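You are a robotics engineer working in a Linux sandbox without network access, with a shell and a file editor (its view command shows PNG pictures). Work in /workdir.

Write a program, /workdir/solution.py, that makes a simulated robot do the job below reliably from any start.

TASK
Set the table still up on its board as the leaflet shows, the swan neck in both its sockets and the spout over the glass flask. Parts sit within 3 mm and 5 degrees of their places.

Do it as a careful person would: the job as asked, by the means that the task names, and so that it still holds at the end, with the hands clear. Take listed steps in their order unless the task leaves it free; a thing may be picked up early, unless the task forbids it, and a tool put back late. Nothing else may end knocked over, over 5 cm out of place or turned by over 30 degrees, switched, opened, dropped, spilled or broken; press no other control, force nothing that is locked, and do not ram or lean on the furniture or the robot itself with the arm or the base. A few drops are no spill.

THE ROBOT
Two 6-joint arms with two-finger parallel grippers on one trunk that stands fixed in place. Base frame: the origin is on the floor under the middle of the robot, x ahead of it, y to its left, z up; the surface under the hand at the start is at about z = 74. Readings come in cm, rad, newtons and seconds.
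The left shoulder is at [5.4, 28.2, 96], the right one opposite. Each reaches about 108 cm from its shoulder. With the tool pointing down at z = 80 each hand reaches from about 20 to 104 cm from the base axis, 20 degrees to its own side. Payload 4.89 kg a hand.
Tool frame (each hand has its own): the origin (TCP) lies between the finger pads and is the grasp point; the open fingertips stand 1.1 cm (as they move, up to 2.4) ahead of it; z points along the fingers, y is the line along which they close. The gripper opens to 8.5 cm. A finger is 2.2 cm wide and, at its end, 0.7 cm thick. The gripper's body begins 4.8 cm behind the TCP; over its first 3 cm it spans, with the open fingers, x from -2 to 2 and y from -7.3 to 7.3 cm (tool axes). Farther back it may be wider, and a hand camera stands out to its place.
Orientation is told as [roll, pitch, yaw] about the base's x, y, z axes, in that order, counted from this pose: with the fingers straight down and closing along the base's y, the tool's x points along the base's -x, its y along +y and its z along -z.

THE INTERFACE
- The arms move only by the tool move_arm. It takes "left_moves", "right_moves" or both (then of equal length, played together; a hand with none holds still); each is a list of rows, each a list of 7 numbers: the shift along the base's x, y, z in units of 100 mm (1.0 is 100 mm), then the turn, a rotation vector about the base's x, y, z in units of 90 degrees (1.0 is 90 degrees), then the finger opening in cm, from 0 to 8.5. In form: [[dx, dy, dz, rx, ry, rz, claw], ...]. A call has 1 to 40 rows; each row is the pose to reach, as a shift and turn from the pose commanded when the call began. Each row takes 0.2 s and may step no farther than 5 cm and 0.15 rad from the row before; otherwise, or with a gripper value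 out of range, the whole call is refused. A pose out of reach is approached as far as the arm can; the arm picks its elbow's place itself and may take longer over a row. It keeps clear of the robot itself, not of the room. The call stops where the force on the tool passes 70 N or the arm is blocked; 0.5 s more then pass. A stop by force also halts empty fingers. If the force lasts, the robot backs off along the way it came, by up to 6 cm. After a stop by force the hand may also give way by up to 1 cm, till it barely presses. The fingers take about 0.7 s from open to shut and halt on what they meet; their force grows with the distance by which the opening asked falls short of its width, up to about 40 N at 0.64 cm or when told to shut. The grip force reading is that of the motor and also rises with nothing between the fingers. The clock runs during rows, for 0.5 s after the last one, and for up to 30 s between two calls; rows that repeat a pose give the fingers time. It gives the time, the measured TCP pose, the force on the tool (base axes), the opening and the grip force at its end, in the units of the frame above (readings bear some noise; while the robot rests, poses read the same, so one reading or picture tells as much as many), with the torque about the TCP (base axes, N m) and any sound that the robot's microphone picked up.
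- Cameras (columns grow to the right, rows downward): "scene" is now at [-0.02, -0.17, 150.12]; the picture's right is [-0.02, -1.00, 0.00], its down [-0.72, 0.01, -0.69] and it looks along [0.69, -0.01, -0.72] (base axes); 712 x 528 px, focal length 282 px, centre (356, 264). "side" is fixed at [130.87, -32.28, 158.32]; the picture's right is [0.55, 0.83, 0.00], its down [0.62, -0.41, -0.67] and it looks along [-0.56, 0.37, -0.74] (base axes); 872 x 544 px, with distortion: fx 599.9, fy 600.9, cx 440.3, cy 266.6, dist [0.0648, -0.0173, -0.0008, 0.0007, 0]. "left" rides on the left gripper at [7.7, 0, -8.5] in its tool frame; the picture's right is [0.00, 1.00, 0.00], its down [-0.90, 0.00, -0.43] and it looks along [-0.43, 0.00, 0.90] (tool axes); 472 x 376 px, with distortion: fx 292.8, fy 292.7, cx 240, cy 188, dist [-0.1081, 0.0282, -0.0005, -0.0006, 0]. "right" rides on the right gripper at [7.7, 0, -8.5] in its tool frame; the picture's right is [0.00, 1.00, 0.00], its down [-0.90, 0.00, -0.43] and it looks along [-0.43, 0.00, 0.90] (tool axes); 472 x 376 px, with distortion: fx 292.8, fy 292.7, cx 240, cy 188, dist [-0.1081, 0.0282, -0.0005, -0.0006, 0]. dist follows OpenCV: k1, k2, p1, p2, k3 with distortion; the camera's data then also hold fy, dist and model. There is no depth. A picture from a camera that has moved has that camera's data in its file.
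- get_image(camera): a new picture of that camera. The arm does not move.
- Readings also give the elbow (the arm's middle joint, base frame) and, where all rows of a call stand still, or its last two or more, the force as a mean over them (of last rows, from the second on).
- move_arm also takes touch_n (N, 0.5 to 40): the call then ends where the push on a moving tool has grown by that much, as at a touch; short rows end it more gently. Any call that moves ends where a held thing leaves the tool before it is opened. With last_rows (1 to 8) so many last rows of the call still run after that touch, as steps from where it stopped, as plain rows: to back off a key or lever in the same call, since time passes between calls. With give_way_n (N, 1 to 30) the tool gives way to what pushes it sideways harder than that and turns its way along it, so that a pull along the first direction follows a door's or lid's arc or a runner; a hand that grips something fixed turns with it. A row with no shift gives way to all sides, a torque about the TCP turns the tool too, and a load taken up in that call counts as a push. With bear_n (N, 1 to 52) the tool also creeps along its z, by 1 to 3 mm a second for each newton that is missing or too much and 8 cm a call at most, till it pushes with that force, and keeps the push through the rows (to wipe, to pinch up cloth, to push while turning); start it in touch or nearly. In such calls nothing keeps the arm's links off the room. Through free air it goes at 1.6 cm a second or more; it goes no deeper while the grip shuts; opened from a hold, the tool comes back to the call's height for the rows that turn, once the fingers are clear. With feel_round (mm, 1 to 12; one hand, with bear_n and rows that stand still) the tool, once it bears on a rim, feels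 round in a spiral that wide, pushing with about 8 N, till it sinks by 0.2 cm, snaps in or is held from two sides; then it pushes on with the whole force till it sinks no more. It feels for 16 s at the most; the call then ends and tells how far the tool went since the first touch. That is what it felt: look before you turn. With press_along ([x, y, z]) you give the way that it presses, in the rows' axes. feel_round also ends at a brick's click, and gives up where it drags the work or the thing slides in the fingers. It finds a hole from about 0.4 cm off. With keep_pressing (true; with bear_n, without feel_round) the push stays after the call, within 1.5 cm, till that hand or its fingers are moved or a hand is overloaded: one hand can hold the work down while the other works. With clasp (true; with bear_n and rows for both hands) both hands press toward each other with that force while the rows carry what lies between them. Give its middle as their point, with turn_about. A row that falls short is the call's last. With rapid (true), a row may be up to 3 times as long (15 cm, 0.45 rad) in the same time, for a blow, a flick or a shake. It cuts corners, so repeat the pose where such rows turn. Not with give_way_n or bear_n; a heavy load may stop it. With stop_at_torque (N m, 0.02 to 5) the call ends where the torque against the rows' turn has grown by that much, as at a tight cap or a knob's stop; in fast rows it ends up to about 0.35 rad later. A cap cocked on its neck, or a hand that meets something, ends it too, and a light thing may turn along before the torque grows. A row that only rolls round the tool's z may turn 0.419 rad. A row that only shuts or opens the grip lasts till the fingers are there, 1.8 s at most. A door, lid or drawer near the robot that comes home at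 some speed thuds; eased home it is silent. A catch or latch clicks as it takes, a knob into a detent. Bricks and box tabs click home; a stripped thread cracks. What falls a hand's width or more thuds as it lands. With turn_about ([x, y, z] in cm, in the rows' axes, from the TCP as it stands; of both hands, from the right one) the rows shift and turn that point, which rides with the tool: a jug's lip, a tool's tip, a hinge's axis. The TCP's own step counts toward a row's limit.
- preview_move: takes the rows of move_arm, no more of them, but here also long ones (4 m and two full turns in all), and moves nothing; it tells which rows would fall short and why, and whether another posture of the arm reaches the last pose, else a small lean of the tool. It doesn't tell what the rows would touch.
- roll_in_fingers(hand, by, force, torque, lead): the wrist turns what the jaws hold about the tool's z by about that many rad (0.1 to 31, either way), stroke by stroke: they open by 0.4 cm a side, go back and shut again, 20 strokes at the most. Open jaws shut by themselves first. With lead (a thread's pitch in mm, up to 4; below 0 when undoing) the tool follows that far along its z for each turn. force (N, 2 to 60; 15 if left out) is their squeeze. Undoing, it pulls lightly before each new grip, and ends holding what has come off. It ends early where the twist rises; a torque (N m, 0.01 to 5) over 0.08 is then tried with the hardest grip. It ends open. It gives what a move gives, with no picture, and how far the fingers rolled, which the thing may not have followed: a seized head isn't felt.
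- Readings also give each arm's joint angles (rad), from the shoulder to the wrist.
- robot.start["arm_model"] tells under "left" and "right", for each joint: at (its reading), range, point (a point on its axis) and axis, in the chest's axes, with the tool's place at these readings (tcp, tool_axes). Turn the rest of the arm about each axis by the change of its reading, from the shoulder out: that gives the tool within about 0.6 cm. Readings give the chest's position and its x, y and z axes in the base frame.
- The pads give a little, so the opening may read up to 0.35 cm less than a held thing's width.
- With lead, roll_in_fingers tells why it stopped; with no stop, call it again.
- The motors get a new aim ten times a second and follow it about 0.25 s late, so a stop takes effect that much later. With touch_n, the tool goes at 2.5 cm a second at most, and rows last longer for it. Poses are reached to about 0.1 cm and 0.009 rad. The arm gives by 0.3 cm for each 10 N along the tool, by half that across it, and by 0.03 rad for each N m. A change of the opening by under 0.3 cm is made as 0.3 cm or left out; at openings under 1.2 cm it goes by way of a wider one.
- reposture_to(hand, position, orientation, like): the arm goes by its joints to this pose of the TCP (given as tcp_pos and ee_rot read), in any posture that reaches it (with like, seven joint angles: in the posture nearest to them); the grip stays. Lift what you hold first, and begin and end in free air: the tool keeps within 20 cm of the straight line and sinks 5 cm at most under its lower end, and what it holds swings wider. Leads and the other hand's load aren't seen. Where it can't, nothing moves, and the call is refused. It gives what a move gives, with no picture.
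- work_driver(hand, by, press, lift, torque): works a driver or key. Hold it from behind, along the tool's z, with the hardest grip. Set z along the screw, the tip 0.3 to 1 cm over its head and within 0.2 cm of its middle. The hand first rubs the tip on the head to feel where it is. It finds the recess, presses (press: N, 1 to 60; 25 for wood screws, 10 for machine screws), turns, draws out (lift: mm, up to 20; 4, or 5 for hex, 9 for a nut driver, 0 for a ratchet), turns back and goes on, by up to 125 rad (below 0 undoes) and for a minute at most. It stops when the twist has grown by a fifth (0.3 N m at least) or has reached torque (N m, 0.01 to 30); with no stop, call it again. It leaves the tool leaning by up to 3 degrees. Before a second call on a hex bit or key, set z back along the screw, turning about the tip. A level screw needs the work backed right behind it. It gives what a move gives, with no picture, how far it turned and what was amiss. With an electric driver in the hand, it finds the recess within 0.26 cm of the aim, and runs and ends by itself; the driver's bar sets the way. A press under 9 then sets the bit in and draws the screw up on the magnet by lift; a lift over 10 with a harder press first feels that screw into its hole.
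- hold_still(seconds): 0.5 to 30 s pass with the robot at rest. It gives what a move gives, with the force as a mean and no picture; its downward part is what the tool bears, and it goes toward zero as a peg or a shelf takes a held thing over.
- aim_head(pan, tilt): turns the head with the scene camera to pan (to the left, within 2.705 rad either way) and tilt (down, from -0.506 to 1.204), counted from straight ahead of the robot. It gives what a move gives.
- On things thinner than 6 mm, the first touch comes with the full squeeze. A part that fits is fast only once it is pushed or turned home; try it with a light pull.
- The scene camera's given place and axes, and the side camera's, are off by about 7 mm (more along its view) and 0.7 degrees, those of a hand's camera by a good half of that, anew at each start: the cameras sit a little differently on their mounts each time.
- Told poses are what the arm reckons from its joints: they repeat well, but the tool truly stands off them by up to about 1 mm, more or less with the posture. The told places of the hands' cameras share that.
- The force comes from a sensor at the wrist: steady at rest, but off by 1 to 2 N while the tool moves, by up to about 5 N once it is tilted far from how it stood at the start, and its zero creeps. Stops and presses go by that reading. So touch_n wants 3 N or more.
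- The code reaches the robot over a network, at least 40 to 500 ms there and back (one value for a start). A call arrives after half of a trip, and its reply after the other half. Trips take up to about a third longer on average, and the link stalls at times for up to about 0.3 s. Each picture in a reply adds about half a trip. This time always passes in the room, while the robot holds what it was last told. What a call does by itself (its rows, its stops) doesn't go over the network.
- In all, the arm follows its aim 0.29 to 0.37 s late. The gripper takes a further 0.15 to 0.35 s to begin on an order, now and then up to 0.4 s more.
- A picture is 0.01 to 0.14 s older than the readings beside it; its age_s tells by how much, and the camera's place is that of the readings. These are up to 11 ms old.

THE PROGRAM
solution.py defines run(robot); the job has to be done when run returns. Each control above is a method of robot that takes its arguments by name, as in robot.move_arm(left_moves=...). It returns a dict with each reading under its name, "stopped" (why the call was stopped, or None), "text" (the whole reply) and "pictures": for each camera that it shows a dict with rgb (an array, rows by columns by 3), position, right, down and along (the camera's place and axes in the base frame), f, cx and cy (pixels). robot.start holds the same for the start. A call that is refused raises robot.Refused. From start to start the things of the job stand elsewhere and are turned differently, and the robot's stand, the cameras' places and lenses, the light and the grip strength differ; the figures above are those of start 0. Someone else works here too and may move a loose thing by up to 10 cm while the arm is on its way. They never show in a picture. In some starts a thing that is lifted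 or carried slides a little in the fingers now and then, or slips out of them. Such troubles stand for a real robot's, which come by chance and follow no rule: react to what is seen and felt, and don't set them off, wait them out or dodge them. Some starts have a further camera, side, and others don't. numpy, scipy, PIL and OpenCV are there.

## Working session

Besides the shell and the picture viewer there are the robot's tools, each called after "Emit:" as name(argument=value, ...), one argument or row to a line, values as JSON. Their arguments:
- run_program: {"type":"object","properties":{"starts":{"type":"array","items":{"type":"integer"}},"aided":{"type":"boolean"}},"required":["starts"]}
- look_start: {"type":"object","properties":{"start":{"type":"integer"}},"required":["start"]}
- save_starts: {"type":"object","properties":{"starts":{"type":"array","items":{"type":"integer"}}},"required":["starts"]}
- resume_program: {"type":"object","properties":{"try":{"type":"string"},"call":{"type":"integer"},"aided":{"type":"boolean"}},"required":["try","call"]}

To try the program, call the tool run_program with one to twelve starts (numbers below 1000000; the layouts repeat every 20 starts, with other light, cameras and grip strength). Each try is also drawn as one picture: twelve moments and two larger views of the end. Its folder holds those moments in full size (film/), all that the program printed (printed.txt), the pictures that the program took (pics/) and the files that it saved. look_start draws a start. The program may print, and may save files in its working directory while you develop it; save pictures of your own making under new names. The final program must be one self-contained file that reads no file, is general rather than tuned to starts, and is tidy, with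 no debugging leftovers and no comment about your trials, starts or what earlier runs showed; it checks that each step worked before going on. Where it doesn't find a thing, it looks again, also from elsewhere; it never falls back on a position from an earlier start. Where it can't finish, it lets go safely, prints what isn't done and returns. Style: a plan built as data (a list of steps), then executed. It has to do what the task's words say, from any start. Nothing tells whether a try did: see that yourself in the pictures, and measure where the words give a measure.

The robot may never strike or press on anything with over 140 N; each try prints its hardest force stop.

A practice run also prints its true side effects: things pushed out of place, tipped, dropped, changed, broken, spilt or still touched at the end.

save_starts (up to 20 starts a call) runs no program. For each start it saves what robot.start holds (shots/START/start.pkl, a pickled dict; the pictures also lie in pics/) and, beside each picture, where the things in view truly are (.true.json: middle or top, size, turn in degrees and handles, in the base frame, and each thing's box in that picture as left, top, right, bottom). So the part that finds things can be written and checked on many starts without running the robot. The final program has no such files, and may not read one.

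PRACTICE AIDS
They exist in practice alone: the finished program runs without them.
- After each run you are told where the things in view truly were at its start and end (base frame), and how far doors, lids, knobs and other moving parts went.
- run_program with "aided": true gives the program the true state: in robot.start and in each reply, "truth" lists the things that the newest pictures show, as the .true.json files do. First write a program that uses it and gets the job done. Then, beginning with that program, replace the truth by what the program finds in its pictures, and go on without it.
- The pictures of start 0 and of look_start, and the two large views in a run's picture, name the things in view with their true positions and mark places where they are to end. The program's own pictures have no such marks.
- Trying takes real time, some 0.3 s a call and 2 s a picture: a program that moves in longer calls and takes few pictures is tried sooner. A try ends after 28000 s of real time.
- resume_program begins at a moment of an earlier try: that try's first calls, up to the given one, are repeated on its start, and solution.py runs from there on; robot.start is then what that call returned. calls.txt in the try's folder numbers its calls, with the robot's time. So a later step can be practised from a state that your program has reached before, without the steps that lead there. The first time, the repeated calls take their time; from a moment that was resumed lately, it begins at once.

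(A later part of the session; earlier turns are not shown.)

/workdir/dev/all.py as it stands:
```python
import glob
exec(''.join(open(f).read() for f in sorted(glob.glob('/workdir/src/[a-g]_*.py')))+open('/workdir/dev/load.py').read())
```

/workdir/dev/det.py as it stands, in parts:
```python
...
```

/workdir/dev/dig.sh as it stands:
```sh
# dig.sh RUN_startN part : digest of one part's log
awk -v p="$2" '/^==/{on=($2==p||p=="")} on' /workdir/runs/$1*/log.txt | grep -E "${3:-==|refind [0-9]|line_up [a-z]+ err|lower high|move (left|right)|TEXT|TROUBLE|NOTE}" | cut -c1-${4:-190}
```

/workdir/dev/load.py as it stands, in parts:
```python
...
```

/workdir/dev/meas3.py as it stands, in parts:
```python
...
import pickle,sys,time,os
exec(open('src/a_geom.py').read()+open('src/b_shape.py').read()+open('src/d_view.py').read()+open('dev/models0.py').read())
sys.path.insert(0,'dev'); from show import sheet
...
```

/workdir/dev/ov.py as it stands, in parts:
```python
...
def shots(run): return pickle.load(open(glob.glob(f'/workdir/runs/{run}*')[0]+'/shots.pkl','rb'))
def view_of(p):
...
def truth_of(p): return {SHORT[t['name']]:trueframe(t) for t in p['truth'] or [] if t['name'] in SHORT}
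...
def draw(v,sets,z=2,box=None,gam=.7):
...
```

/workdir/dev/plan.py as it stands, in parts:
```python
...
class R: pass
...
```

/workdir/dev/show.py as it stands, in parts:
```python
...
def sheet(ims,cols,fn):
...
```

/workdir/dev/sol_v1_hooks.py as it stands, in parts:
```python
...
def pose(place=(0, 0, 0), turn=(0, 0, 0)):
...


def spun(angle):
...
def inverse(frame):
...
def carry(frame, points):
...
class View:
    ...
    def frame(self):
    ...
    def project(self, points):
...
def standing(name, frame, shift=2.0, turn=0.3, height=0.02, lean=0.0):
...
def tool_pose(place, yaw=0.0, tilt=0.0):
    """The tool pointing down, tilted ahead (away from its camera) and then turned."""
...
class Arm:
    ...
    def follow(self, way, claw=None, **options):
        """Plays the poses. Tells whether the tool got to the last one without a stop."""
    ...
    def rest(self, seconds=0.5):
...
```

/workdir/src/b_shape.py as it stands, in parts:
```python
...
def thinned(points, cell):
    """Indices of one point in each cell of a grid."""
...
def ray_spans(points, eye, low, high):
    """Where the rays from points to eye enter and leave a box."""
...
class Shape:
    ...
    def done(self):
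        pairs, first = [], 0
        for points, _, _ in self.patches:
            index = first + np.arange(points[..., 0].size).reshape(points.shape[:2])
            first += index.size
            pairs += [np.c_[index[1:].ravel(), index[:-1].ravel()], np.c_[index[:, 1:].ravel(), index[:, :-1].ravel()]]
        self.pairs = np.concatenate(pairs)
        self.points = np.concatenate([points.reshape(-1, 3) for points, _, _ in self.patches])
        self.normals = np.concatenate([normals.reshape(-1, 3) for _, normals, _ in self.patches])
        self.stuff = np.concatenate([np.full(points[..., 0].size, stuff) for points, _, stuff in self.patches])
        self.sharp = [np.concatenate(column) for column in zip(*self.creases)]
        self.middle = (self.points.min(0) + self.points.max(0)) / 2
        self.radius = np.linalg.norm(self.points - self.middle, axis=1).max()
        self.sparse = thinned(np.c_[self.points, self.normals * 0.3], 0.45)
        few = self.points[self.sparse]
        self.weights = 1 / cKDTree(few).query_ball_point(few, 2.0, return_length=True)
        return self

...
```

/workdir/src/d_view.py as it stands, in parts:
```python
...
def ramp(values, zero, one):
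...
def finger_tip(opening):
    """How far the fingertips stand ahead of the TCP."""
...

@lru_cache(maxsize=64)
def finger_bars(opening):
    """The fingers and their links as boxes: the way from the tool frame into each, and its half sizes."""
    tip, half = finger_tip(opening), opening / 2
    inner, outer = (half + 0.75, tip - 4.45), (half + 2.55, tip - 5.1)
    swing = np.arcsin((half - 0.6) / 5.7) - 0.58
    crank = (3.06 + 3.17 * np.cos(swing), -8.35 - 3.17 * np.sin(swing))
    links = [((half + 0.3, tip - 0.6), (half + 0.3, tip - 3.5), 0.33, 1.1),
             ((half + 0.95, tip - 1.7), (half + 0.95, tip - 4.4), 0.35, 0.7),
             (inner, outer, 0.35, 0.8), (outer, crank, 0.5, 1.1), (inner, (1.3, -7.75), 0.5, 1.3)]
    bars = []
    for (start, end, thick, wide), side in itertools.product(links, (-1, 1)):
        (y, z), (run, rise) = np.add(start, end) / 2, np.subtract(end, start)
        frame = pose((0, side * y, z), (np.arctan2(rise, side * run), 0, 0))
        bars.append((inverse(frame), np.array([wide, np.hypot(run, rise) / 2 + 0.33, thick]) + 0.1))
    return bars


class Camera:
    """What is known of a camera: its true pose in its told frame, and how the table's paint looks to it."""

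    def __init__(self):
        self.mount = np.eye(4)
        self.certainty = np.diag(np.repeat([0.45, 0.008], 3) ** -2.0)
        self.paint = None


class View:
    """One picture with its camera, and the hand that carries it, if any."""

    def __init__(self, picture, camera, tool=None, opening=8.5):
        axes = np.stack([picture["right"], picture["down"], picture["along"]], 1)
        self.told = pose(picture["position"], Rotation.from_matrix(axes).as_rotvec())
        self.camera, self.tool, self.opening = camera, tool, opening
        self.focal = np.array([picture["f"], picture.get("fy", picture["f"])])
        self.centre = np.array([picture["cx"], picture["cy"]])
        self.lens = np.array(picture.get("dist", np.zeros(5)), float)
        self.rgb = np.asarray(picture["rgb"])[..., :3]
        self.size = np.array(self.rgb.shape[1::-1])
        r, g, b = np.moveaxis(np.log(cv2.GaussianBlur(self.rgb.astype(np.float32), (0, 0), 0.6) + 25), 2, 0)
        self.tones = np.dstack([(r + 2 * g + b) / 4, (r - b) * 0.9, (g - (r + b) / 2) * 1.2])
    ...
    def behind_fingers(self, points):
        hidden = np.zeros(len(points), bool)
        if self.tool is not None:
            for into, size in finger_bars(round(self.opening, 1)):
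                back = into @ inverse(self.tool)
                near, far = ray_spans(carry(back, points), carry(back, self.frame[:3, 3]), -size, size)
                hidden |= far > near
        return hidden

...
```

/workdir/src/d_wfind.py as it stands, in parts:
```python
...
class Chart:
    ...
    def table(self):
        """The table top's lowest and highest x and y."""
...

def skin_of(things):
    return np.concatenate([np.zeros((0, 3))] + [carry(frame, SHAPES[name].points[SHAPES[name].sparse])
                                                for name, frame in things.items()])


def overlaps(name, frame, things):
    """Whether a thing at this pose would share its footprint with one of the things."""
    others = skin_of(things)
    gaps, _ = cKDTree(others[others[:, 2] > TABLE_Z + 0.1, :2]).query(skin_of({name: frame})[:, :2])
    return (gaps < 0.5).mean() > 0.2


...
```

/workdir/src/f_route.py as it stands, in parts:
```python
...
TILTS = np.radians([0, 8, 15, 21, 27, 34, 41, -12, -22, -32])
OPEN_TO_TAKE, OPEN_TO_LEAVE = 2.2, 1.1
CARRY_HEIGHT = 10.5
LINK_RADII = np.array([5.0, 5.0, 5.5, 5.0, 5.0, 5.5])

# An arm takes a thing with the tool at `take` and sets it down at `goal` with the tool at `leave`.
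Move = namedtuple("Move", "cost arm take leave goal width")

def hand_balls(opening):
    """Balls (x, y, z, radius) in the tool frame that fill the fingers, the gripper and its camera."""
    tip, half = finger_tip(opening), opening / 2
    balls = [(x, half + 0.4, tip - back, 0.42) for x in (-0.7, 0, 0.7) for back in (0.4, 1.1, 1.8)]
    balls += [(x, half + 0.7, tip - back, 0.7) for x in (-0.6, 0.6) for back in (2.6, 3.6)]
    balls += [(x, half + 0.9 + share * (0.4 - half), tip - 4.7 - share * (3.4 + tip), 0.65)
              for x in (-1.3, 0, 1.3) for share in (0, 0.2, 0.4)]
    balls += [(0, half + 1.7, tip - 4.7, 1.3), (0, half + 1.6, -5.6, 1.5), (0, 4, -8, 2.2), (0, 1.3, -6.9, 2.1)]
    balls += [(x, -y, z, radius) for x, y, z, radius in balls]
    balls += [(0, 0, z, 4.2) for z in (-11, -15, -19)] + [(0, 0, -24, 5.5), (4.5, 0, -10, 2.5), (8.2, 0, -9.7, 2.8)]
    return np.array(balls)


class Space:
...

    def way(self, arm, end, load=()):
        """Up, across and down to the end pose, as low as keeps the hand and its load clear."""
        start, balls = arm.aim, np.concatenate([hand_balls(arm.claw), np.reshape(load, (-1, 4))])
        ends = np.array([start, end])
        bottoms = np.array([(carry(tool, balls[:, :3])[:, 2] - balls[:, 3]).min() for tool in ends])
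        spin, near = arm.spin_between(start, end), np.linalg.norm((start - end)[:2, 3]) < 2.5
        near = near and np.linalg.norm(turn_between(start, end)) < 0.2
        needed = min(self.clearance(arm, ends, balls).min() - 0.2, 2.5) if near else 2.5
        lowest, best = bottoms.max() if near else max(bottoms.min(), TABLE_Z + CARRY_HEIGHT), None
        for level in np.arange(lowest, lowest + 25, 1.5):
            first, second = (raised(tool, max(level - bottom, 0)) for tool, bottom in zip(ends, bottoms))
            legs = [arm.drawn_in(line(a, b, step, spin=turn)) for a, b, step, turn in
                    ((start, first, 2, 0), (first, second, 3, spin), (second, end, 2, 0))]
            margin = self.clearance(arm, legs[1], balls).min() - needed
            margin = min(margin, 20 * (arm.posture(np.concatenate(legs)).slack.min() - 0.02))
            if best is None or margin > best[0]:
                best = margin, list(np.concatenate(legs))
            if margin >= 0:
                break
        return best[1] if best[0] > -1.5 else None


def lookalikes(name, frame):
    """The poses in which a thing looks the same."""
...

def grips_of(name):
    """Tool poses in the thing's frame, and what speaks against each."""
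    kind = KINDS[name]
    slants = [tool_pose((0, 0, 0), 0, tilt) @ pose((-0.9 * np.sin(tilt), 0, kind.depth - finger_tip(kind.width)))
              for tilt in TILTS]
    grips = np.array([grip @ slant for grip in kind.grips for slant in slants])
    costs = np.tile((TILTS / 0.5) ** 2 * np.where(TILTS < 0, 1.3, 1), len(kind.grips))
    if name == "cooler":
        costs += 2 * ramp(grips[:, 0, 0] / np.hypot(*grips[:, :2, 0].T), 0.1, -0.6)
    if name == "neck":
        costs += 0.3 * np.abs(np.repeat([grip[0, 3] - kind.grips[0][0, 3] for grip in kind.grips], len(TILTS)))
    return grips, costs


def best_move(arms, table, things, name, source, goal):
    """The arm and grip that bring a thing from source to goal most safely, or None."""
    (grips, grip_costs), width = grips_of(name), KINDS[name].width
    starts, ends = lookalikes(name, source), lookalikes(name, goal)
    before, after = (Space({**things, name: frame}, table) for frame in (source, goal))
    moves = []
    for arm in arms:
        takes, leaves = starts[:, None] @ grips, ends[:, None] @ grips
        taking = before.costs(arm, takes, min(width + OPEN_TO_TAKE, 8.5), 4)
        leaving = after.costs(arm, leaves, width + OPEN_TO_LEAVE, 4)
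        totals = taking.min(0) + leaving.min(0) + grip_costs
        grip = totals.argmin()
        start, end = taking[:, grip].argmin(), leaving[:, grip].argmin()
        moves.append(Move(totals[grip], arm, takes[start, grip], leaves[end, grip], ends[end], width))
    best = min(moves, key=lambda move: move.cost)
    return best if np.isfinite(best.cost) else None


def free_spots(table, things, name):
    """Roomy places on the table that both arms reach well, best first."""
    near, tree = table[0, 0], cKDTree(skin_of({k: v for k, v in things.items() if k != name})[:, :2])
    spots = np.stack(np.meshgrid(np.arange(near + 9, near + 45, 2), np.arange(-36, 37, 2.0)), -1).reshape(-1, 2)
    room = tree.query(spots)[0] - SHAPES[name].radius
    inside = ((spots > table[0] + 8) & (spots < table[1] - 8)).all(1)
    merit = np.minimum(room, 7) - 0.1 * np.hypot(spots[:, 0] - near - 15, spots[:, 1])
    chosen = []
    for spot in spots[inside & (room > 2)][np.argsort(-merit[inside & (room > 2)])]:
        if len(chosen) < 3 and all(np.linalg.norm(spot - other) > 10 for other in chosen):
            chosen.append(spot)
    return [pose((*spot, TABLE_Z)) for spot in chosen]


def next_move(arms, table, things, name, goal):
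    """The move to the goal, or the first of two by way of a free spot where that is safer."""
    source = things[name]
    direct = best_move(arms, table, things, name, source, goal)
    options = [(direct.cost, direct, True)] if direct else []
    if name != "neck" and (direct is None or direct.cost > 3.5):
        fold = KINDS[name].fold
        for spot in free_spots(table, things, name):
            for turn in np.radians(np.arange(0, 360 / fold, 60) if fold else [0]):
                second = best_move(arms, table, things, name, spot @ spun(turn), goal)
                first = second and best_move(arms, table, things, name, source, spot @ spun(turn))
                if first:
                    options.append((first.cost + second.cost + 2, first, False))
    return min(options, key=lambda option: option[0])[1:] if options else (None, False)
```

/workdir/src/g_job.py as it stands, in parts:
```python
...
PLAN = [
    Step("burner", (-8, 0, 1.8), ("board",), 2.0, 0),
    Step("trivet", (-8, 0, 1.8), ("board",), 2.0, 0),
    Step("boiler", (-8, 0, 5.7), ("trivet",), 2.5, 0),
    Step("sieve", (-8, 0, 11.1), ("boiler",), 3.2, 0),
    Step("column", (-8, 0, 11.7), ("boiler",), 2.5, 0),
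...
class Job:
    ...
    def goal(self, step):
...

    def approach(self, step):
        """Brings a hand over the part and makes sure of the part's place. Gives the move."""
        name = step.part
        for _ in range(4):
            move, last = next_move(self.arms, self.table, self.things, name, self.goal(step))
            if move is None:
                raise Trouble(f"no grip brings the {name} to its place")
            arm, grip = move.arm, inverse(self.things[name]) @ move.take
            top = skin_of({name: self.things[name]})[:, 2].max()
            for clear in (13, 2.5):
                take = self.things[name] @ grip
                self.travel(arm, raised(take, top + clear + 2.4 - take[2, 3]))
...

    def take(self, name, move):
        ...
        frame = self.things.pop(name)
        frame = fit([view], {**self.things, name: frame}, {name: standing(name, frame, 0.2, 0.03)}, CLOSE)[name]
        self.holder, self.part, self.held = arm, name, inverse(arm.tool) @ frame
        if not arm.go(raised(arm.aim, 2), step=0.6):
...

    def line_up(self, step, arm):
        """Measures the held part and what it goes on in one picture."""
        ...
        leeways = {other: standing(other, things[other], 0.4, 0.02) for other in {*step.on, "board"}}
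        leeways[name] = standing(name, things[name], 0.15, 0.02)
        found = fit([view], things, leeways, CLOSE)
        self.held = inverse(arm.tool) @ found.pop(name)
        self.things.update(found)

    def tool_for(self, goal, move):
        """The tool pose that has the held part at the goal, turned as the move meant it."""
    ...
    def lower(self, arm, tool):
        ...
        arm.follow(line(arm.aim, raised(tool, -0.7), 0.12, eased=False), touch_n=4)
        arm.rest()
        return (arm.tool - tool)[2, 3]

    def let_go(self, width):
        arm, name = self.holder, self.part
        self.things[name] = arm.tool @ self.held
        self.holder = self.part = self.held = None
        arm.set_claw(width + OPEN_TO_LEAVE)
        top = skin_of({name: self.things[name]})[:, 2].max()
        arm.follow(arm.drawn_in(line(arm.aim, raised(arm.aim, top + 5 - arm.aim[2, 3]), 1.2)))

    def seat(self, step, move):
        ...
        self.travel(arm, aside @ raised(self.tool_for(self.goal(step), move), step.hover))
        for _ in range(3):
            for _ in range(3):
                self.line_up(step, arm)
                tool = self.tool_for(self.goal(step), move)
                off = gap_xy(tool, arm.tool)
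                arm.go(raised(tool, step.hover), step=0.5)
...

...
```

View /workdir/dev/a.png

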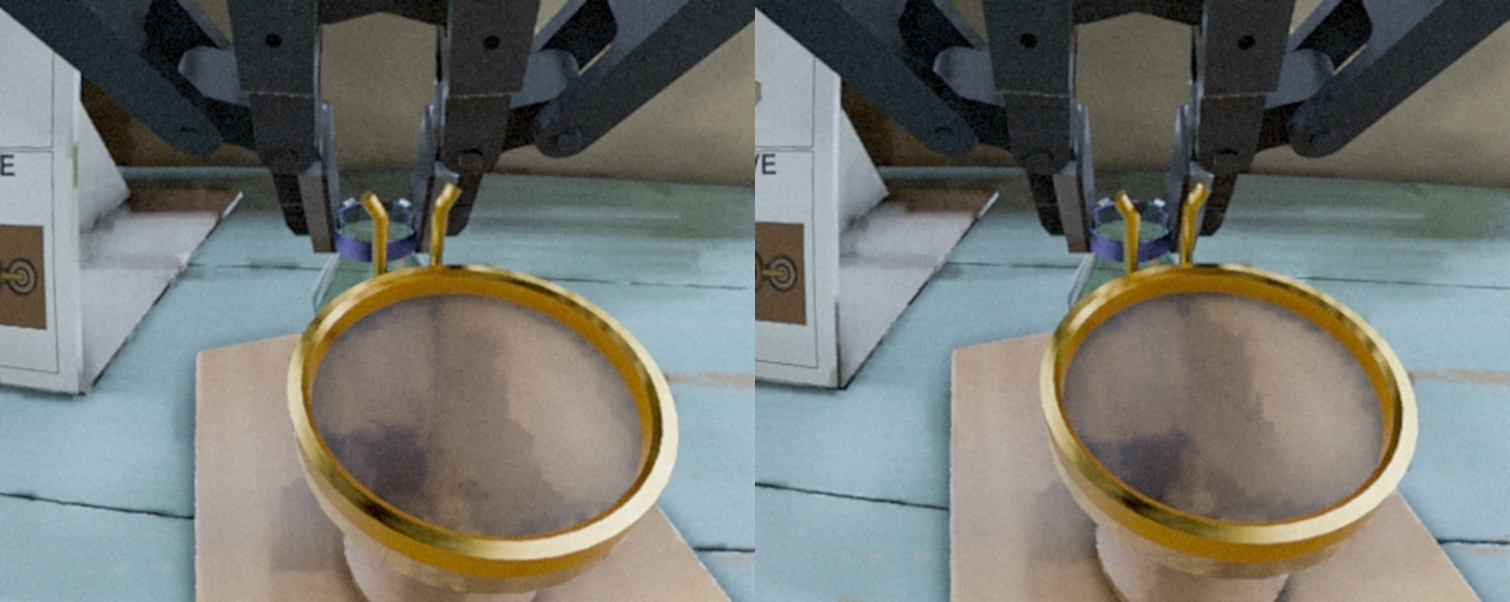

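```bash
cd /workdir && cat > dev/scan.py <<'EOF'
import re,sys,glob,numpy as np
for d in sorted(sum([glob.glob(f'/workdir/runs/{a}*') for a in sys.argv[1:]],[])):
    part=None; out=[]; last=None
    for l in open(d+'/log.txt'):
        if l.startswith('=='): part=l.split()[1]; last=None
        if 'let_go' in l or 'approach' in l: last=None
        m=re.search(r't(\d+) z\S+ inhand (\[.*?\])',l)
        if m:
            v=np.array(eval(m[2]))
            if last is not None and np.linalg.norm(v-last)>0.24: out.append('%s@%s %s %s t%s'%(part,l.split()[0],l.split()[4] if 'move' in l else l.split()[1],np.round(v-last,1).tolist(),m[1]))
            last=v
        m=re.search(r'refind ([\d.]+)',l)
        if m and float(m[1])>1.5: out.append(f'{part} moved {m[1]}')
        if 'TEXT' in l: out.append(l.strip()[:80])
    print(d.split('/')[-1],'; '.join(out))
EOF
python dev/scan.py 010 011
```

```text
010_start1 burner moved 8.12
011_start0 
011_start2 
011_start3 
011_start4 
011_start5 
011_start6 
011_start7 trivet moved 9.07
011_start8 
```

```bash
cd /workdir && cat > /tmp/h.py <<'EOF'
exec(open('/workdir/dev/ov.py').read())
ims=[]
def pick(S,part,tag,n=0): return [p for p in S if p['part']==part and p['tag']==tag][n]
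S=shots('011_start8'); S7=shots('011_start7')
for p,k,zc in ((pick(S,'boiler','take'),'boiler',5.5),(pick(S7,'sieve','seat/line_up'),'boiler',6),(pick(S,'column','take'),'column',3),(pick(S7,'dome','take'),'dome',3.3),(pick(S,'cooler','take'),'cooler',6),(pick(S,'burner','take'),'burner',1.8)):
    v=view_of(p); T=truth_of(p); c=v.project(carry(T[k],(0,0,zc))); z=2.6*np.linalg.norm(carry(T[k],(0,0,zc))-v.frame[:3,3])/12.5; h=260/z
    ims.append(cv2.resize(draw(v,[({k:T[k]},(0,255,0))],z,(max(c[0]-h,0),max(c[1]-h,0),c[0]+h,c[1]+h)),(520,520)))
sheet(ims,3,'dev/a.png')
EOF
python /tmp/h.py
```

```text
(no output)
```

View /workdir/dev/a.png

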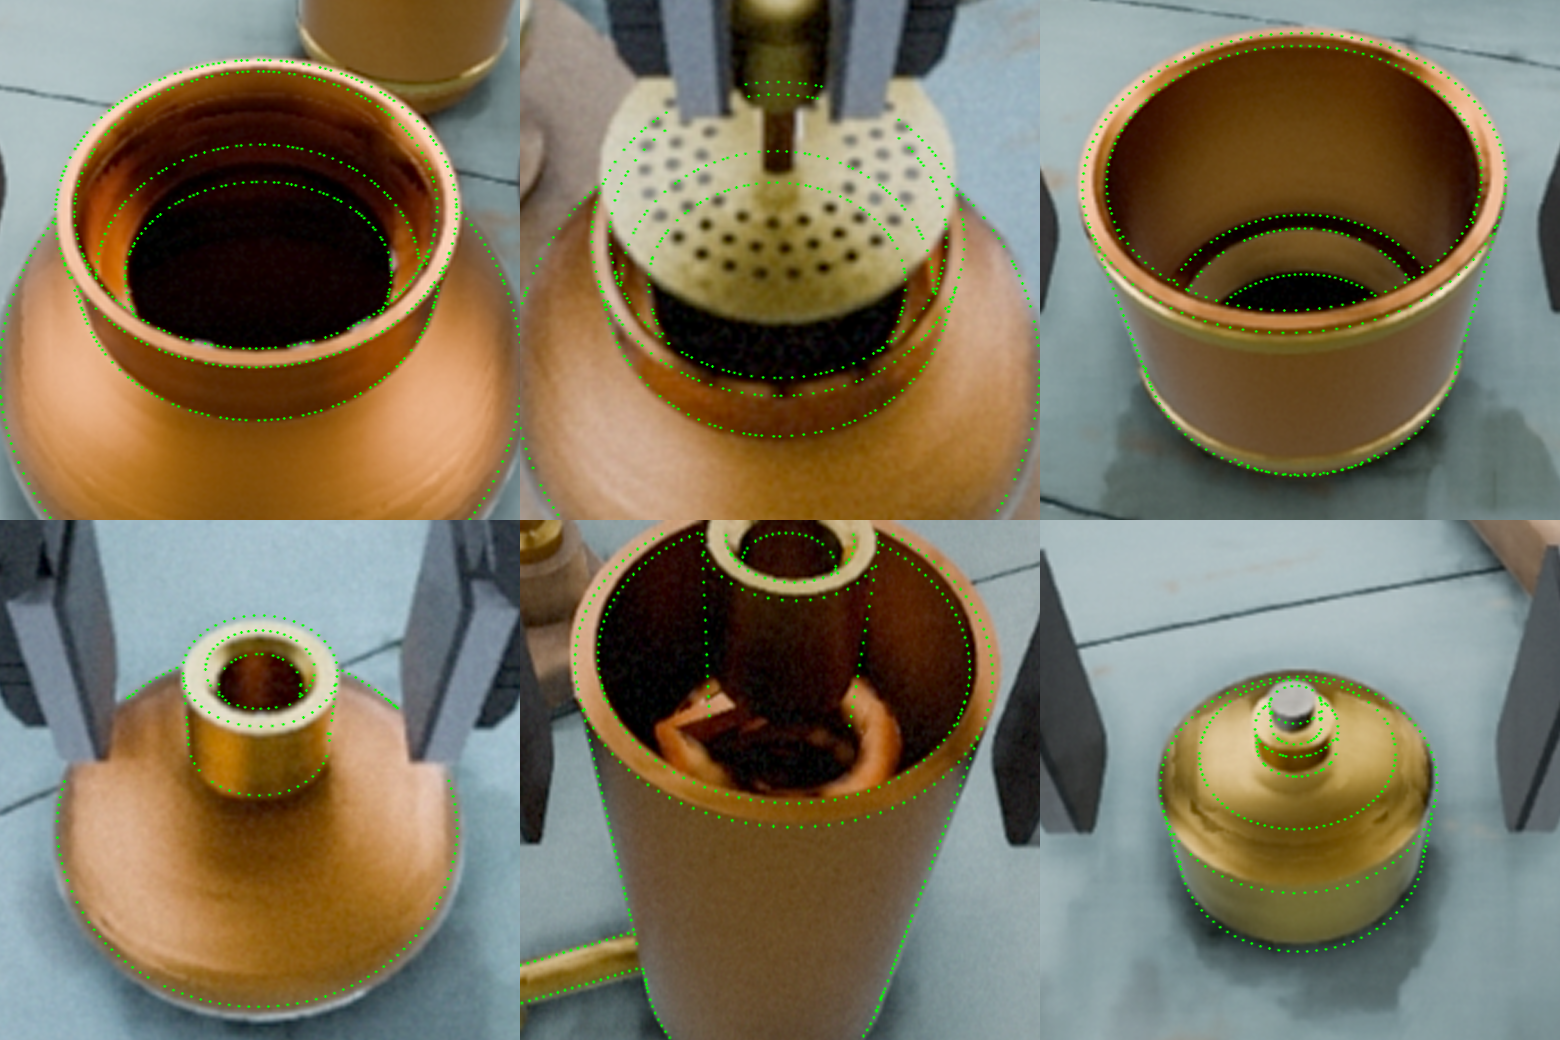

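```bash
cd /workdir && sh dev/dig.sh 011_start0 trivet 'hold.*seat/lower' 100 ; cat > solution.py <<'EOF'
import numpy as np
def run(robot):
    s=robot.start
    h=max(('left','right'),key=lambda h:s[h+'_grip_force'])
    def pr(tag,o): print(tag,o['time'],o[h+'_tcp_pos'],o[h+'_ee_rot'],o[h+'_wrist_force'],o[h+'_torque'],o['stopped'])
    pr('0',s)
    for i in range(2):
        o=robot.move_arm(**{h+'_moves':[[0,0,0,0,0,0,0]]*10},bear_n=5,give_way_n=1.5,press_along=[0,0,-1]); pr('bear',o)
    print([l for l in o['text'].split('\n') if ':' not in l[:25]])
    pr('h',robot.hold_still(seconds=1))
EOF
```

```text
86   hold r 0 seat/lower t 198.3 [90.25, -5.87, 81.06] F [0.6, -0.5, -2.5] M [0.16, 0.11, 0.07] w 1.
92   hold r 0 seat/lower t 207.4 [90.21, -5.97, 81.01] F [0.5, -0.3, -3.1] M [0.15, 0.07, 0.06] w 1.
98   hold r 0 seat/lower t 216.5 [90.25, -5.94, 80.99] F [-1.8, 0.8, -1.3] M [0.21, 0.23, -0.04] w 1
```

Emit:
resume_program(
  try="011_start4",
  call=147,
)

```text
start 4: the program ran to its end; ended at 327 s after 3 calls; force stops 0; side effects: alembic column is still touched; picture: runs/014_start4/film.png
truly, at the start (base frame, cm): still board middle [81.1, -3.3, 79.1], turned -167.0 degrees; spirit burner middle [58.9, 5.4, 75.7], turned -84.0 degrees; iron trivet middle [79.5, 26.2, 76.2], turned 1.0 degrees; copper boiler middle [60.5, 34.5, 77.5], turned -73.0 degrees; brass sieve middle [49.0, 18.1, 75.7], turned -178.0 degrees; copper column middle [74.9, 46.8, 76.5], turned -162.0 degrees; onion dome middle [58.2, 16.1, 76.9], turned 126.0 degrees; copper cooler middle [56.1, -21.2, 78.5], turned -144.0 degrees; swan neck pipe middle [81.4, -25.6, 80.2], turned -90.0 degrees; glass flask middle [59.5, -41.1, 76.5], turned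 52.0 degrees; pipe rest middle [81.4, -25.6, 77.7], turned -90.0 degrees
truly, at the end (base frame, cm): still board middle [81.1, -3.3, 79.1], turned -167.0 degrees; spirit burner middle [89.0, -1.5, 77.5], turned -86.0 degrees; iron trivet middle [88.8, -1.6, 78.0], turned -47.0 degrees; copper boiler middle [88.8, -1.5, 83.2], turned -106.0 degrees; copper column middle [88.7, -1.5, 88.2], turned 151.0 degrees; onion dome middle [58.2, 16.1, 76.9], turned 126.0 degrees; copper cooler middle [56.1, -21.2, 78.5], turned -144.0 degrees; swan neck pipe middle [81.4, -25.6, 80.2], turned -90.0 degrees; glass flask middle [59.5, -41.1, 76.5], turned 52.0 degrees; pipe rest middle [81.4, -25.6, 77.7], turned -90.0 degrees; leaflet middle [99.0, 35.1, 87.3], turned -93.0 degrees
0 320.0 [88.88, -1.52, 90.77] [-0.018, -0.361, -0.557] [0.0, -1.3, -0.3] [0.16, 0.04, 0.02] None
bear 322.7 [88.88, -1.57, 89.87] [-0.009, -0.365, -0.558] [-0.5, -1.0, 4.4] [0.27, 0.02, 0.04] None
bear 325.5 [88.88, -1.58, 89.87] [-0.009, -0.365, -0.558] [-0.5, -1.1, 4.3] [0.29, -0.01, 0.04] None
["left joints allow a turn about the tool's z of: [2.793, -3.142]"]
h 327.1 [88.88, -1.58, 89.87] [-0.009, -0.365, -0.558] [-0.2, -1.1, 4.3] [0.27, 0.02, 0.03] None
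```

Emit:
resume_program(
  try="011_start0",
  call=86,
)

```text
start 0: the program ran to its end; ended at 206 s after 3 calls; force stops 0; side effects: alembic trivet is still touched; picture: runs/015_start0/film.png
truly, at the start (base frame, cm): still board middle [83.9, -11.2, 79.1], turned -172.0 degrees; spirit burner middle [55.8, 27.7, 75.7], turned 12.0 degrees; iron trivet middle [82.4, 22.3, 76.2], turned 114.0 degrees; copper boiler middle [65.4, 26.0, 77.5], turned -87.0 degrees; brass sieve middle [61.2, 6.7, 75.7], turned 71.0 degrees; copper column middle [86.4, 39.4, 76.5], turned -179.0 degrees; onion dome middle [59.2, -10.6, 76.9], turned -7.0 degrees; copper cooler middle [60.5, -29.0, 78.5], turned 102.0 degrees; swan neck pipe middle [91.3, -33.7, 80.2], turned -75.0 degrees; glass flask middle [74.9, -28.1, 76.5], turned -103.0 degrees; leaflet middle [106.4, 22.4, 87.3], turned -103.0 degrees; pipe rest middle [91.3, -33.7, 77.7], turned -75.0 degrees
truly, at the end (base frame, cm): still board middle [83.9, -11.2, 79.1], turned -172.0 degrees; spirit burner middle [91.9, -10.0, 77.5], turned 6.0 degrees; iron trivet middle [91.8, -10.0, 78.1], turned 69.0 degrees; copper boiler middle [65.4, 26.0, 77.5], turned -87.0 degrees; brass sieve middle [61.2, 6.7, 75.7], turned 71.0 degrees; copper column middle [86.4, 39.4, 76.5], turned -179.0 degrees; onion dome middle [59.2, -10.6, 76.9], turned -7.0 degrees; copper cooler middle [60.5, -29.0, 78.5], turned 102.0 degrees; swan neck pipe middle [91.3, -33.7, 80.2], turned -75.0 degrees; glass flask middle [74.9, -28.1, 76.5], turned -103.0 degrees; pipe rest middle [91.3, -33.7, 77.7], turned -75.0 degrees; leaflet middle [106.4, 22.4, 87.3], turned -103.0 degrees
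0 198.3 [90.26, -5.87, 81.07] [0.004, -0.356, 0.354] [0.6, -0.5, -2.5] [0.16, 0.11, 0.07] None
bear 201.2 [90.14, -5.88, 80.83] [-0.012, -0.349, 0.351] [-0.5, 0.0, 1.6] [0.07, 0.08, -0.05] None
bear 204.0 [90.08, -5.85, 80.49] [-0.019, -0.349, 0.351] [-0.5, 0.6, 1.6] [-0.14, 0.04, -0.17] None
["right joints allow a turn about the tool's z of: [3.142, -2.967]"]
h 205.7 [90.05, -5.87, 80.41] [-0.011, -0.349, 0.349] [-1.4, 0.0, 0.8] [0.11, 0.06, -0.13] None
```

Emit:
resume_program(
  try="011_start3",
  call=74,
)

```text
start 3: the program ran to its end; ended at 180 s after 3 calls; force stops 0; side effects: alembic trivet is still touched; picture: runs/016_start3/film.png
truly, at the start (base frame, cm): still board middle [76.3, 4.4, 79.1], turned 1.0 degrees; spirit burner middle [51.3, 13.2, 75.7], turned 155.0 degrees; iron trivet middle [74.6, 23.5, 76.2], turned -166.0 degrees; copper boiler middle [55.0, 46.9, 77.5], turned 151.0 degrees; brass sieve middle [51.0, 33.5, 75.7], turned 18.0 degrees; copper column middle [75.9, 49.0, 76.5], turned 7.0 degrees; onion dome middle [56.2, -30.0, 76.9], turned -138.0 degrees; copper cooler middle [61.9, -18.8, 78.5], turned 161.0 degrees; swan neck pipe middle [77.4, -27.3, 80.2], turned -61.0 degrees; glass flask middle [60.1, -6.9, 76.5], turned -28.0 degrees; leaflet middle [98.5, 36.1, 87.3], turned -84.0 degrees; pipe rest middle [77.4, -27.3, 77.7], turned -61.0 degrees
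truly, at the end (base frame, cm): still board middle [76.3, 4.4, 79.1], turned 1.0 degrees; spirit burner middle [68.3, 4.3, 77.5], turned 155.0 degrees; iron trivet middle [68.4, 4.3, 78.7], turned 125.0 degrees; brass sieve middle [51.0, 33.5, 75.7], turned 18.0 degrees; onion dome middle [56.2, -30.0, 76.9], turned -138.0 degrees; copper cooler middle [61.9, -18.8, 78.5], turned 161.0 degrees; swan neck pipe middle [77.4, -27.3, 80.2], turned -61.0 degrees; glass flask middle [60.1, -6.9, 76.5], turned -28.0 degrees; pipe rest middle [77.4, -27.3, 77.7], turned -61.0 degrees
0 172.3 [65.44, 1.12, 81.25] [-0.002, -0.002, -0.754] [0.4, 0.4, -0.8] [-0.01, 0.03, 0.01] None
bear 175.2 [65.44, 1.12, 81.24] [-0.002, 0.0, -0.754] [0.2, 0.5, 2.8] [0.0, 0.07, 0.0] None
bear 178.0 [65.45, 1.12, 81.24] [-0.002, -0.002, -0.754] [0.0, 0.5, 3.0] [-0.02, 0.03, 0.0] None
["left joints allow a turn about the tool's z of: [2.618, -3.316]"]
h 179.7 [65.45, 1.12, 81.24] [-0.002, -0.002, -0.754] [0.0, 0.4, 2.9] [-0.02, 0.03, 0.0] None
```

```bash
cd /workdir && python - <<'EOF'
s=open('src/d_view.py').read()
a=s.index('@lru_cache(maxsize=64)'); b=s.index('class Camera')
s=s[:a]+'''@lru_cache(maxsize=64)
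def finger_bars(opening):
    """The fingers and their links as bars: each one's frame in the tool, its half sizes, its half width at its end."""
    tip, half = finger_tip(opening), opening / 2
    inner, outer = (half + 0.75, tip - 4.45), (half + 2.55, tip - 5.1)
    swing = np.arcsin((half - 0.6) / 5.7) - 0.58
    crank = (3.06 + 3.17 * np.cos(swing), -8.35 - 3.17 * np.sin(swing))
    links = [((half + 0.35, tip - 0.35), (half + 0.35, tip - 3.5), 0.35, 1.1, 1.1),
             ((half + 0.95, tip - 1.7), (half + 0.95, tip - 4.4), 0.35, 0.7, 0.7),
             (inner, outer, 0.4, 0.8, 0.8), (outer, crank, 0.5, 1.1, 1.3), (inner, (1.3, -7.75), 0.5, 1.3, 2.1)]
    bars = []
    for (start, end, thick, wide, flare), side in itertools.product(links, (-1, 1)):
        (y, z), (run, rise) = np.add(start, end) / 2, np.subtract(end, start)
        frame = pose((0, side * y, z), (np.arctan2(rise, side * run), 0, 0))
        bars.append((frame, np.array([wide, np.hypot(run, rise) / 2 + 0.35, thick]), flare))
    return bars


'''+s[b:]
s=s.replace('''            for into, size in finger_bars(round(self.opening, 1)):
                back = into @ inverse(self.tool)
                near, far = ray_spans(carry(back, points), carry(back, self.frame[:3, 3]), -size, size)
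''','''            for frame, size, _ in finger_bars(round(self.opening, 1)):
                back = inverse(self.tool @ frame)
                near, far = ray_spans(carry(back, points), carry(back, self.frame[:3, 3]), -size - 0.08, size + 0.08)
''')
open('src/d_view.py','w').write(s)

s=open('src/f_route.py').read()
a=s.index('def hand_balls'); b=s.index('    def way(')
s=s[:a]+'''@lru_cache(maxsize=64)
def hand_balls(opening):
    """Balls (x, y, z, radius) in the tool frame that fill the fingers, the gripper and its camera."""
    balls = [(0, y, -6.9, 2.1) for y in (-1.3, 1.3)] + [(0, y, -8, 2.2) for y in (-4, 4)]
    balls += [(0, 0, z, 4.2) for z in (-11, -15, -19)] + [(0, 0, -24, 5.5), (4.5, 0, -10, 2.5), (8.2, 0, -9.7, 2.8)]
    for frame, (wide, long, thick), flare in finger_bars(opening):
        for share in np.linspace(0, 1, int(long / thick * 1.1) + 1):
            half = wide + share * (flare - wide) - thick + 0.05
            balls += [(*carry(frame, (x, (2 * share - 1) * (long - thick), 0)), thick + 0.05)
                      for x in np.linspace(-half, half, int(half / thick * 1.2) + 2)]
    return np.array(balls)


class Space:
    """The room that some things leave on the table, and how good tool poses are in it."""

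    def __init__(self, things, table):
        self.tree, self.table = cKDTree(skin_of(things, fine=True)), table

    def clearance(self, arm, tools, balls):
        centres = np.einsum("...ij,nj->...ni", tools[..., :3, :3], balls[:, :3]) + tools[..., None, :3, 3]
        centres, radii = np.concatenate([centres, arm.posture(tools).links], -2), np.r_[balls[:, 3], LINK_RADII]
        gaps = np.minimum(self.table[1, 0] - centres[..., 0], centres[..., 2] - TABLE_Z + 0.3)
        for chosen, most in ((radii < 1, 3.7), (radii >= 1, 9)):
            found = self.tree.query(centres[..., chosen, :], distance_upper_bound=most)[0]
            gaps[..., chosen] = np.minimum(gaps[..., chosen], found)
        return np.minimum((gaps - radii).min(-1), 3)

    def costs(self, arm, tools, openings, lifts):
        """What speaks against coming to each tool pose by way of the lifts, at each of the openings."""
        ways = np.stack([pose(lift) @ tools for lift in lifts], -3)
        posture = arm.posture(ways)
        stretch, slack = posture.stretch.min(-1), posture.slack.min(-1)
        costs, fine = np.full(stretch.shape, np.inf), (stretch > 0.8) & (slack > 0.12)
        gaps = np.min([self.clearance(arm, ways[fine], hand_balls(opening)) for opening in openings], (0, 2))
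        costs[fine] = (np.where(gaps > 0.2, 3 * np.exp(-gaps / 0.6), np.inf)
                       + 2 * np.exp((1 - stretch[fine]) / 1.5) + np.exp(-slack[fine] / 0.2)
                       + 0.05 * posture.roll[fine, 0] ** 2)
        return costs

'''+s[b:]
s=s.replace("hand_balls(arm.claw), np.reshape","hand_balls(round(arm.opening, 1)), np.reshape")
s=s.replace('''    slants = [tool_pose((0, 0, 0), 0, tilt) @ pose((-0.9 * np.sin(tilt), 0, kind.depth - finger_tip(kind.width)))
              for tilt in TILTS]''','''    back = 0.9 if kind.depth < 1 else 0
    slants = [tool_pose((0, 0, 0), 0, tilt) @ pose((-back * np.sin(tilt), 0, kind.depth - finger_tip(kind.width)))
              for tilt in TILTS]''')
a=s.index('def best_move'); b=s.index('def free_spots')
s=s[:a]+'''def best_move(arms, table, things, name, source, goal, lifts=STRAIGHT):
    """The arm and grip that bring a thing from source to goal most safely, or None."""
    (grips, grip_costs), width = grips_of(name), KINDS[name].width
    starts, ends = lookalikes(name, source), lookalikes(name, goal)
    others = Space({other: frame for other, frame in things.items() if other != name}, table)
    moves = []
    for arm in arms:
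        takes, leaves = starts[:, None] @ grips, ends[:, None] @ grips
        taking = others.costs(arm, takes, (width, min(width + OPEN_TO_TAKE, 8.5)), STRAIGHT)
        leaving = others.costs(arm, leaves, (width, width + OPEN_TO_LEAVE), lifts)
        totals = taking.min(0) + leaving.min(0) + grip_costs
        grip = totals.argmin()
        start, end = taking[:, grip].argmin(), leaving[:, grip].argmin()
        moves.append(Move(totals[grip], arm, takes[start, grip], leaves[end, grip], ends[end], width))
    best = min(moves, key=lambda move: move.cost)
    return best if np.isfinite(best.cost) else None


'''+s[b:]
s=s.replace("def next_move(arms, table, things, name, goal):","def next_move(arms, table, things, name, goal, lifts):")
s=s.replace("direct = best_move(arms, table, things, name, source, goal)","direct = best_move(arms, table, things, name, source, goal, lifts)")
s=s.replace("spot @ spun(turn), goal)","spot @ spun(turn), goal, lifts)")
s=s.replace("CARRY_HEIGHT = 10.5\n","CARRY_HEIGHT = 10.5\nSTRAIGHT = np.arange(0, 5, 1.5)[:, None] * UP\n")
s=s.replace('''    if name == "cooler":
        costs += 2 * ramp(grips[:, 0, 0] / np.hypot(*grips[:, :2, 0].T), 0.1, -0.6)
''','''    if name == "cooler":
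        costs += 2 * ramp(grips[:, 0, 0] / np.hypot(*grips[:, :2, 0].T), 0.1, -0.6)
''')
s=s.replace('''def grips_of(name):''','''@lru_cache
def grips_of(name):''')
s=s.replace('''    return grips, costs
''','''    skin = cKDTree(skin_of({name: np.eye(4)}, fine=True))
    balls = hand_balls(min(kind.width + OPEN_TO_LEAVE, 8.5))
    gaps = np.array([(skin.query(carry(grip, balls[:, :3]))[0] - balls[:, 3]).min() for grip in grips])
    return grips[gaps > 0.05], (costs + 3 * ramp(gaps, 0.35, 0))[gaps > 0.05]
''')
open('src/f_route.py','w').write(s)

s=open('src/d_wfind.py').read()
a=s.index('def skin_of'); b=s.index('def overlaps')
s=s[:a]+'''def skin_of(things, fine=False):
    skins = [carry(frame, SHAPES[name].points[SHAPES[name].fine if fine else SHAPES[name].sparse])
             for name, frame in things.items()]
    return np.concatenate([np.zeros((0, 3)), *skins])


'''+s[b:]
open('src/d_wfind.py','w').write(s)
s=open('src/b_shape.py').read()
s=s.replace("        self.sparse = thinned(","        self.fine = thinned(self.points, 0.22)\n        self.sparse = thinned(")
open('src/b_shape.py','w').write(s)
EOF
cat dev/plan.py
```

```text
exec(open('dev/det.py').read().split("if __name__")[0])
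SEATS=dict(burner=(-8,0,1.8),trivet=(-8,0,1.8),boiler=(-8,0,5.7),sieve=(-8,0,11.1),column=(-8,0,11.7),dome=(-8,0,15.7),flask=(11,0,1.8),cooler=(5,0,7.8),neck=(-1.5,0,15.6))
class R: pass
for s in map(int,sys.argv[1:]):
    t=time.time(); T=layout(s)
    for p in survey(s):
        for q in p['truth'] or []:
            if q['name']=='leaflet': T['leaflet']=trueframe(q)
    r=R(); r.start=pickle.load(open(f'shots/{s%20}/start.pkl','rb')); arms=[Arm(r,h) for h in HANDS]
    cams,V=views_of(s); O=Chart(V[:1]).table(); out=[]
    for k,seat in SEATS.items():
        G=T['board']@pose(seat)
        for i in range(3):
            m,fin=next_move(arms,O,T,k,G)
            if m is None: out.append(k+' NONE'); break
            a=m.arm; a.aim=raised(m.take,2); a.claw=m.width
            ld=np.c_[carry(inverse(m.take)@T[k],SHAPES[k].points[SHAPES[k].sparse][::5]),np.full(len(SHAPES[k].sparse[::5]),.2)]
            w=Space({q:f for q,f in T.items() if q!=k},O).way(a,raised(m.leave,2.5),ld)
            out.append('%s%s %s%.0f c%.1f%s'%(k[:4],'' if fin else '>',a.hand[0],np.degrees(np.arcsin(-m.take[2,0])),m.cost,' NOWAY' if w is None else ' h%.0f'%(max(q[2,3] for q in w)-m.take[2,3]))); T[k]=m.goal
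            if fin: break
        T[k]=G
    print(s,'%.0fs'%(time.time()-t),O.round().ravel().tolist(),' | '.join(out),flush=True)
```

```bash
cd /workdir && python - <<'EOF'
s=open('src/g_job.py').read()
s=s.replace('''    def approach(self, step):''','''    def lifts(self, step):
        """The way out of a part's seat, as shifts from it."""
        aside = step.aside * self.things["board"][:3, 0]
        return np.array([UP * height for height in np.linspace(0, step.hover, 3)]
                        + [aside + UP * (step.hover + more) for more in (0.5, 1.5, 3)])

    def approach(self, step):''')
s=s.replace("self.things, name, self.goal(step))","self.things, name, self.goal(step), self.lifts(step))")
s=s.replace('''        frame = fit([view], {**self.things, name: frame}, {name: standing(name, frame, 0.2, 0.03)}, CLOSE)[name]
''','''        pivot = pose(arm.tool[:3, 3], UP * (np.arctan2(arm.tool[1, 1], arm.tool[0, 1]) - np.pi / 2))
        squeeze = Leeway(pivot, np.array([0.01, 0.2, 0, 0, 0, 0.08 if name in ("trivet", "neck") else 0]))
        frame = fit([view], {**self.things, name: frame}, {name: squeeze}, CLOSE)[name]
''')
s=s.replace('''        leeways[name] = standing(name, things[name], 0.15, 0.02)
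        found = fit([view], things, leeways, CLOSE)
        self.held = inverse(arm.tool) @ found.pop(name)
        self.things.update(found)
''','''        self.things.update(fit([view], things, leeways, CLOSE))
''')
s=s.replace('''        arm.rest()
        return (arm.tool - tool)[2, 3]
''','''        arm.rest()
        high = (arm.tool - tool)[2, 3]
        for _ in range(5):
            if high < 0.12:
                break
            arm.follow([arm.aim] * 10, bear_n=5, give_way_n=1.5, press_along=[0, 0, -1])
            before, high = high, (arm.tool - tool)[2, 3]
            if high > before - 0.04:
                break
        return high
''')
s=s.replace('''        for _ in range(3):
            for _ in range(3):
                self.line_up(step, arm)
                tool = self.tool_for(self.goal(step), move)
''','''        for nudge in ((0, 0, 0), (0.2, 0, 0), (-0.2, 0, 0), (0, 0.2, 0), (0, -0.2, 0)):
            for _ in range(3):
                self.line_up(step, arm)
                tool = pose(nudge) @ self.tool_for(self.goal(step), move)
''')
open('src/g_job.py','w').write(s)
s=open('dev/plan.py').read()
s=s.replace("next_move(arms,O,T,k,G)","next_move(arms,O,T,k,G,Job.lifts(J,[q for q in PLAN if q.part==k][0]))").replace("out=[]\n","out=[]; J=R(); J.things=T\n")
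s=s.replace("a.claw=m.width","a.reading=dict(a.reading,**{a.hand+'_grip_width':m.width})")
s=s.replace("O.round().ravel().tolist(),","")
open('dev/plan.py','w').write(s)
EOF
python - <<'EOF'
exec(open('/workdir/dev/all.py').read())
print(len(hand_balls(2.4)),{k:len(grips_of(k)[0]) for k in KINDS if KINDS[k].grips})
for k in ('burner','boiler','sieve','dome','flask'): print(k,np.round(np.degrees(np.arcsin(-grips_of(k)[0][:,2,0]))),np.round(grips_of(k)[1],1))
EOF
(python dev/plan.py 0 2 3 4 20 & python dev/plan.py 21 25 27 33 35; wait) 2>&1 | cut -c1-250
```

```text
236 {'burner': 10, 'trivet': 160, 'boiler': 10, 'sieve': 10, 'column': 10, 'dome': 10, 'flask': 10, 'cooler': 240, 'neck': 60}
burner [ -0.   8.  15.  21.  27.  34.  41. -12. -22. -32.] [0.  0.1 0.3 0.5 0.9 1.4 2.  0.2 0.8 1.6]
boiler [ -0.   8.  15.  21.  27.  34.  41. -12. -22. -32.] [0.  0.1 0.3 0.5 0.9 1.4 2.  0.2 0.8 1.6]
sieve [ -0.   8.  15.  21.  27.  34.  41. -12. -22. -32.] [0.  0.1 0.3 0.5 0.9 1.4 2.  0.2 0.8 1.6]
dome [ -0.   8.  15.  21.  27.  34.  41. -12. -22. -32.] [0.  0.1 0.3 0.7 1.  1.4 2.  0.2 0.9 1.6]
flask [ -0.   8.  15.  21.  27.  34.  41. -12. -22. -32.] [0.  0.1 0.3 0.5 0.9 1.4 2.  0.2 0.8 1.6]
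Traceback (most recent call last):
  File "/workdir/dev/plan.py", line 6, in <module>
    for p in survey(s):
             ~~~~~~^^^
  File "<string>", line 1291, in survey
KeyError: 0
21 69s burn l-0 c1.5 h11 | triv l-0 c0.9 h14 | boil l-0 c0.1 h12 | siev l-0 c0.9 h17 | colu l-0 c0.6 h18 | dome l-0 c0.1 h20 | flas l-0 c0.6 h14 | cool l-0 c0.2 h24 | neck r8 c0.7 h18
25 17s burn r27 c3.3 h11 | triv r27 c2.4 h11 | boil r34 c1.6 h11 | siev r34 c2.4 h17 | colu r34 c2.9 h18 | dome r34 c1.9 h20 | flas r-0 c0.5 h14 | cool r8 c0.2 h14 | neck r21 c1.2 h18
27 57s burn l-0 c1.5 h11 | triv l-0 c0.9 h11 | boil l8 c0.2 h11 | siev l8 c1.0 h17 | colu l8 c0.7 h18 | dome l8 c0.3 h20 | flask NONE | cool r-32 c3.1 h24 | neck r21 c1.3 h18
33 46s burn l-0 c1.5 h11 | triv l-0 c0.9 h11 | boil l8 c0.2 h11 | siev l8 c1.0 h17 | colu l8 c0.7 h18 | dome l8 c0.3 h20 | flas r-0 c0.6 h14 | cool r27 c2.9 h14 | neck r21 c1.2 h18
35 46s burn r8 c1.9 h11 | triv l8 c1.2 h11 | boil l15 c0.5 h11 | siev l21 c1.4 h17 | colu l15 c1.2 h18 | dome r15 c0.5 h20 | flas r34 c2.5 h24 | cool r-0 c0.2 h14 | neck r8 c0.5 h18
```

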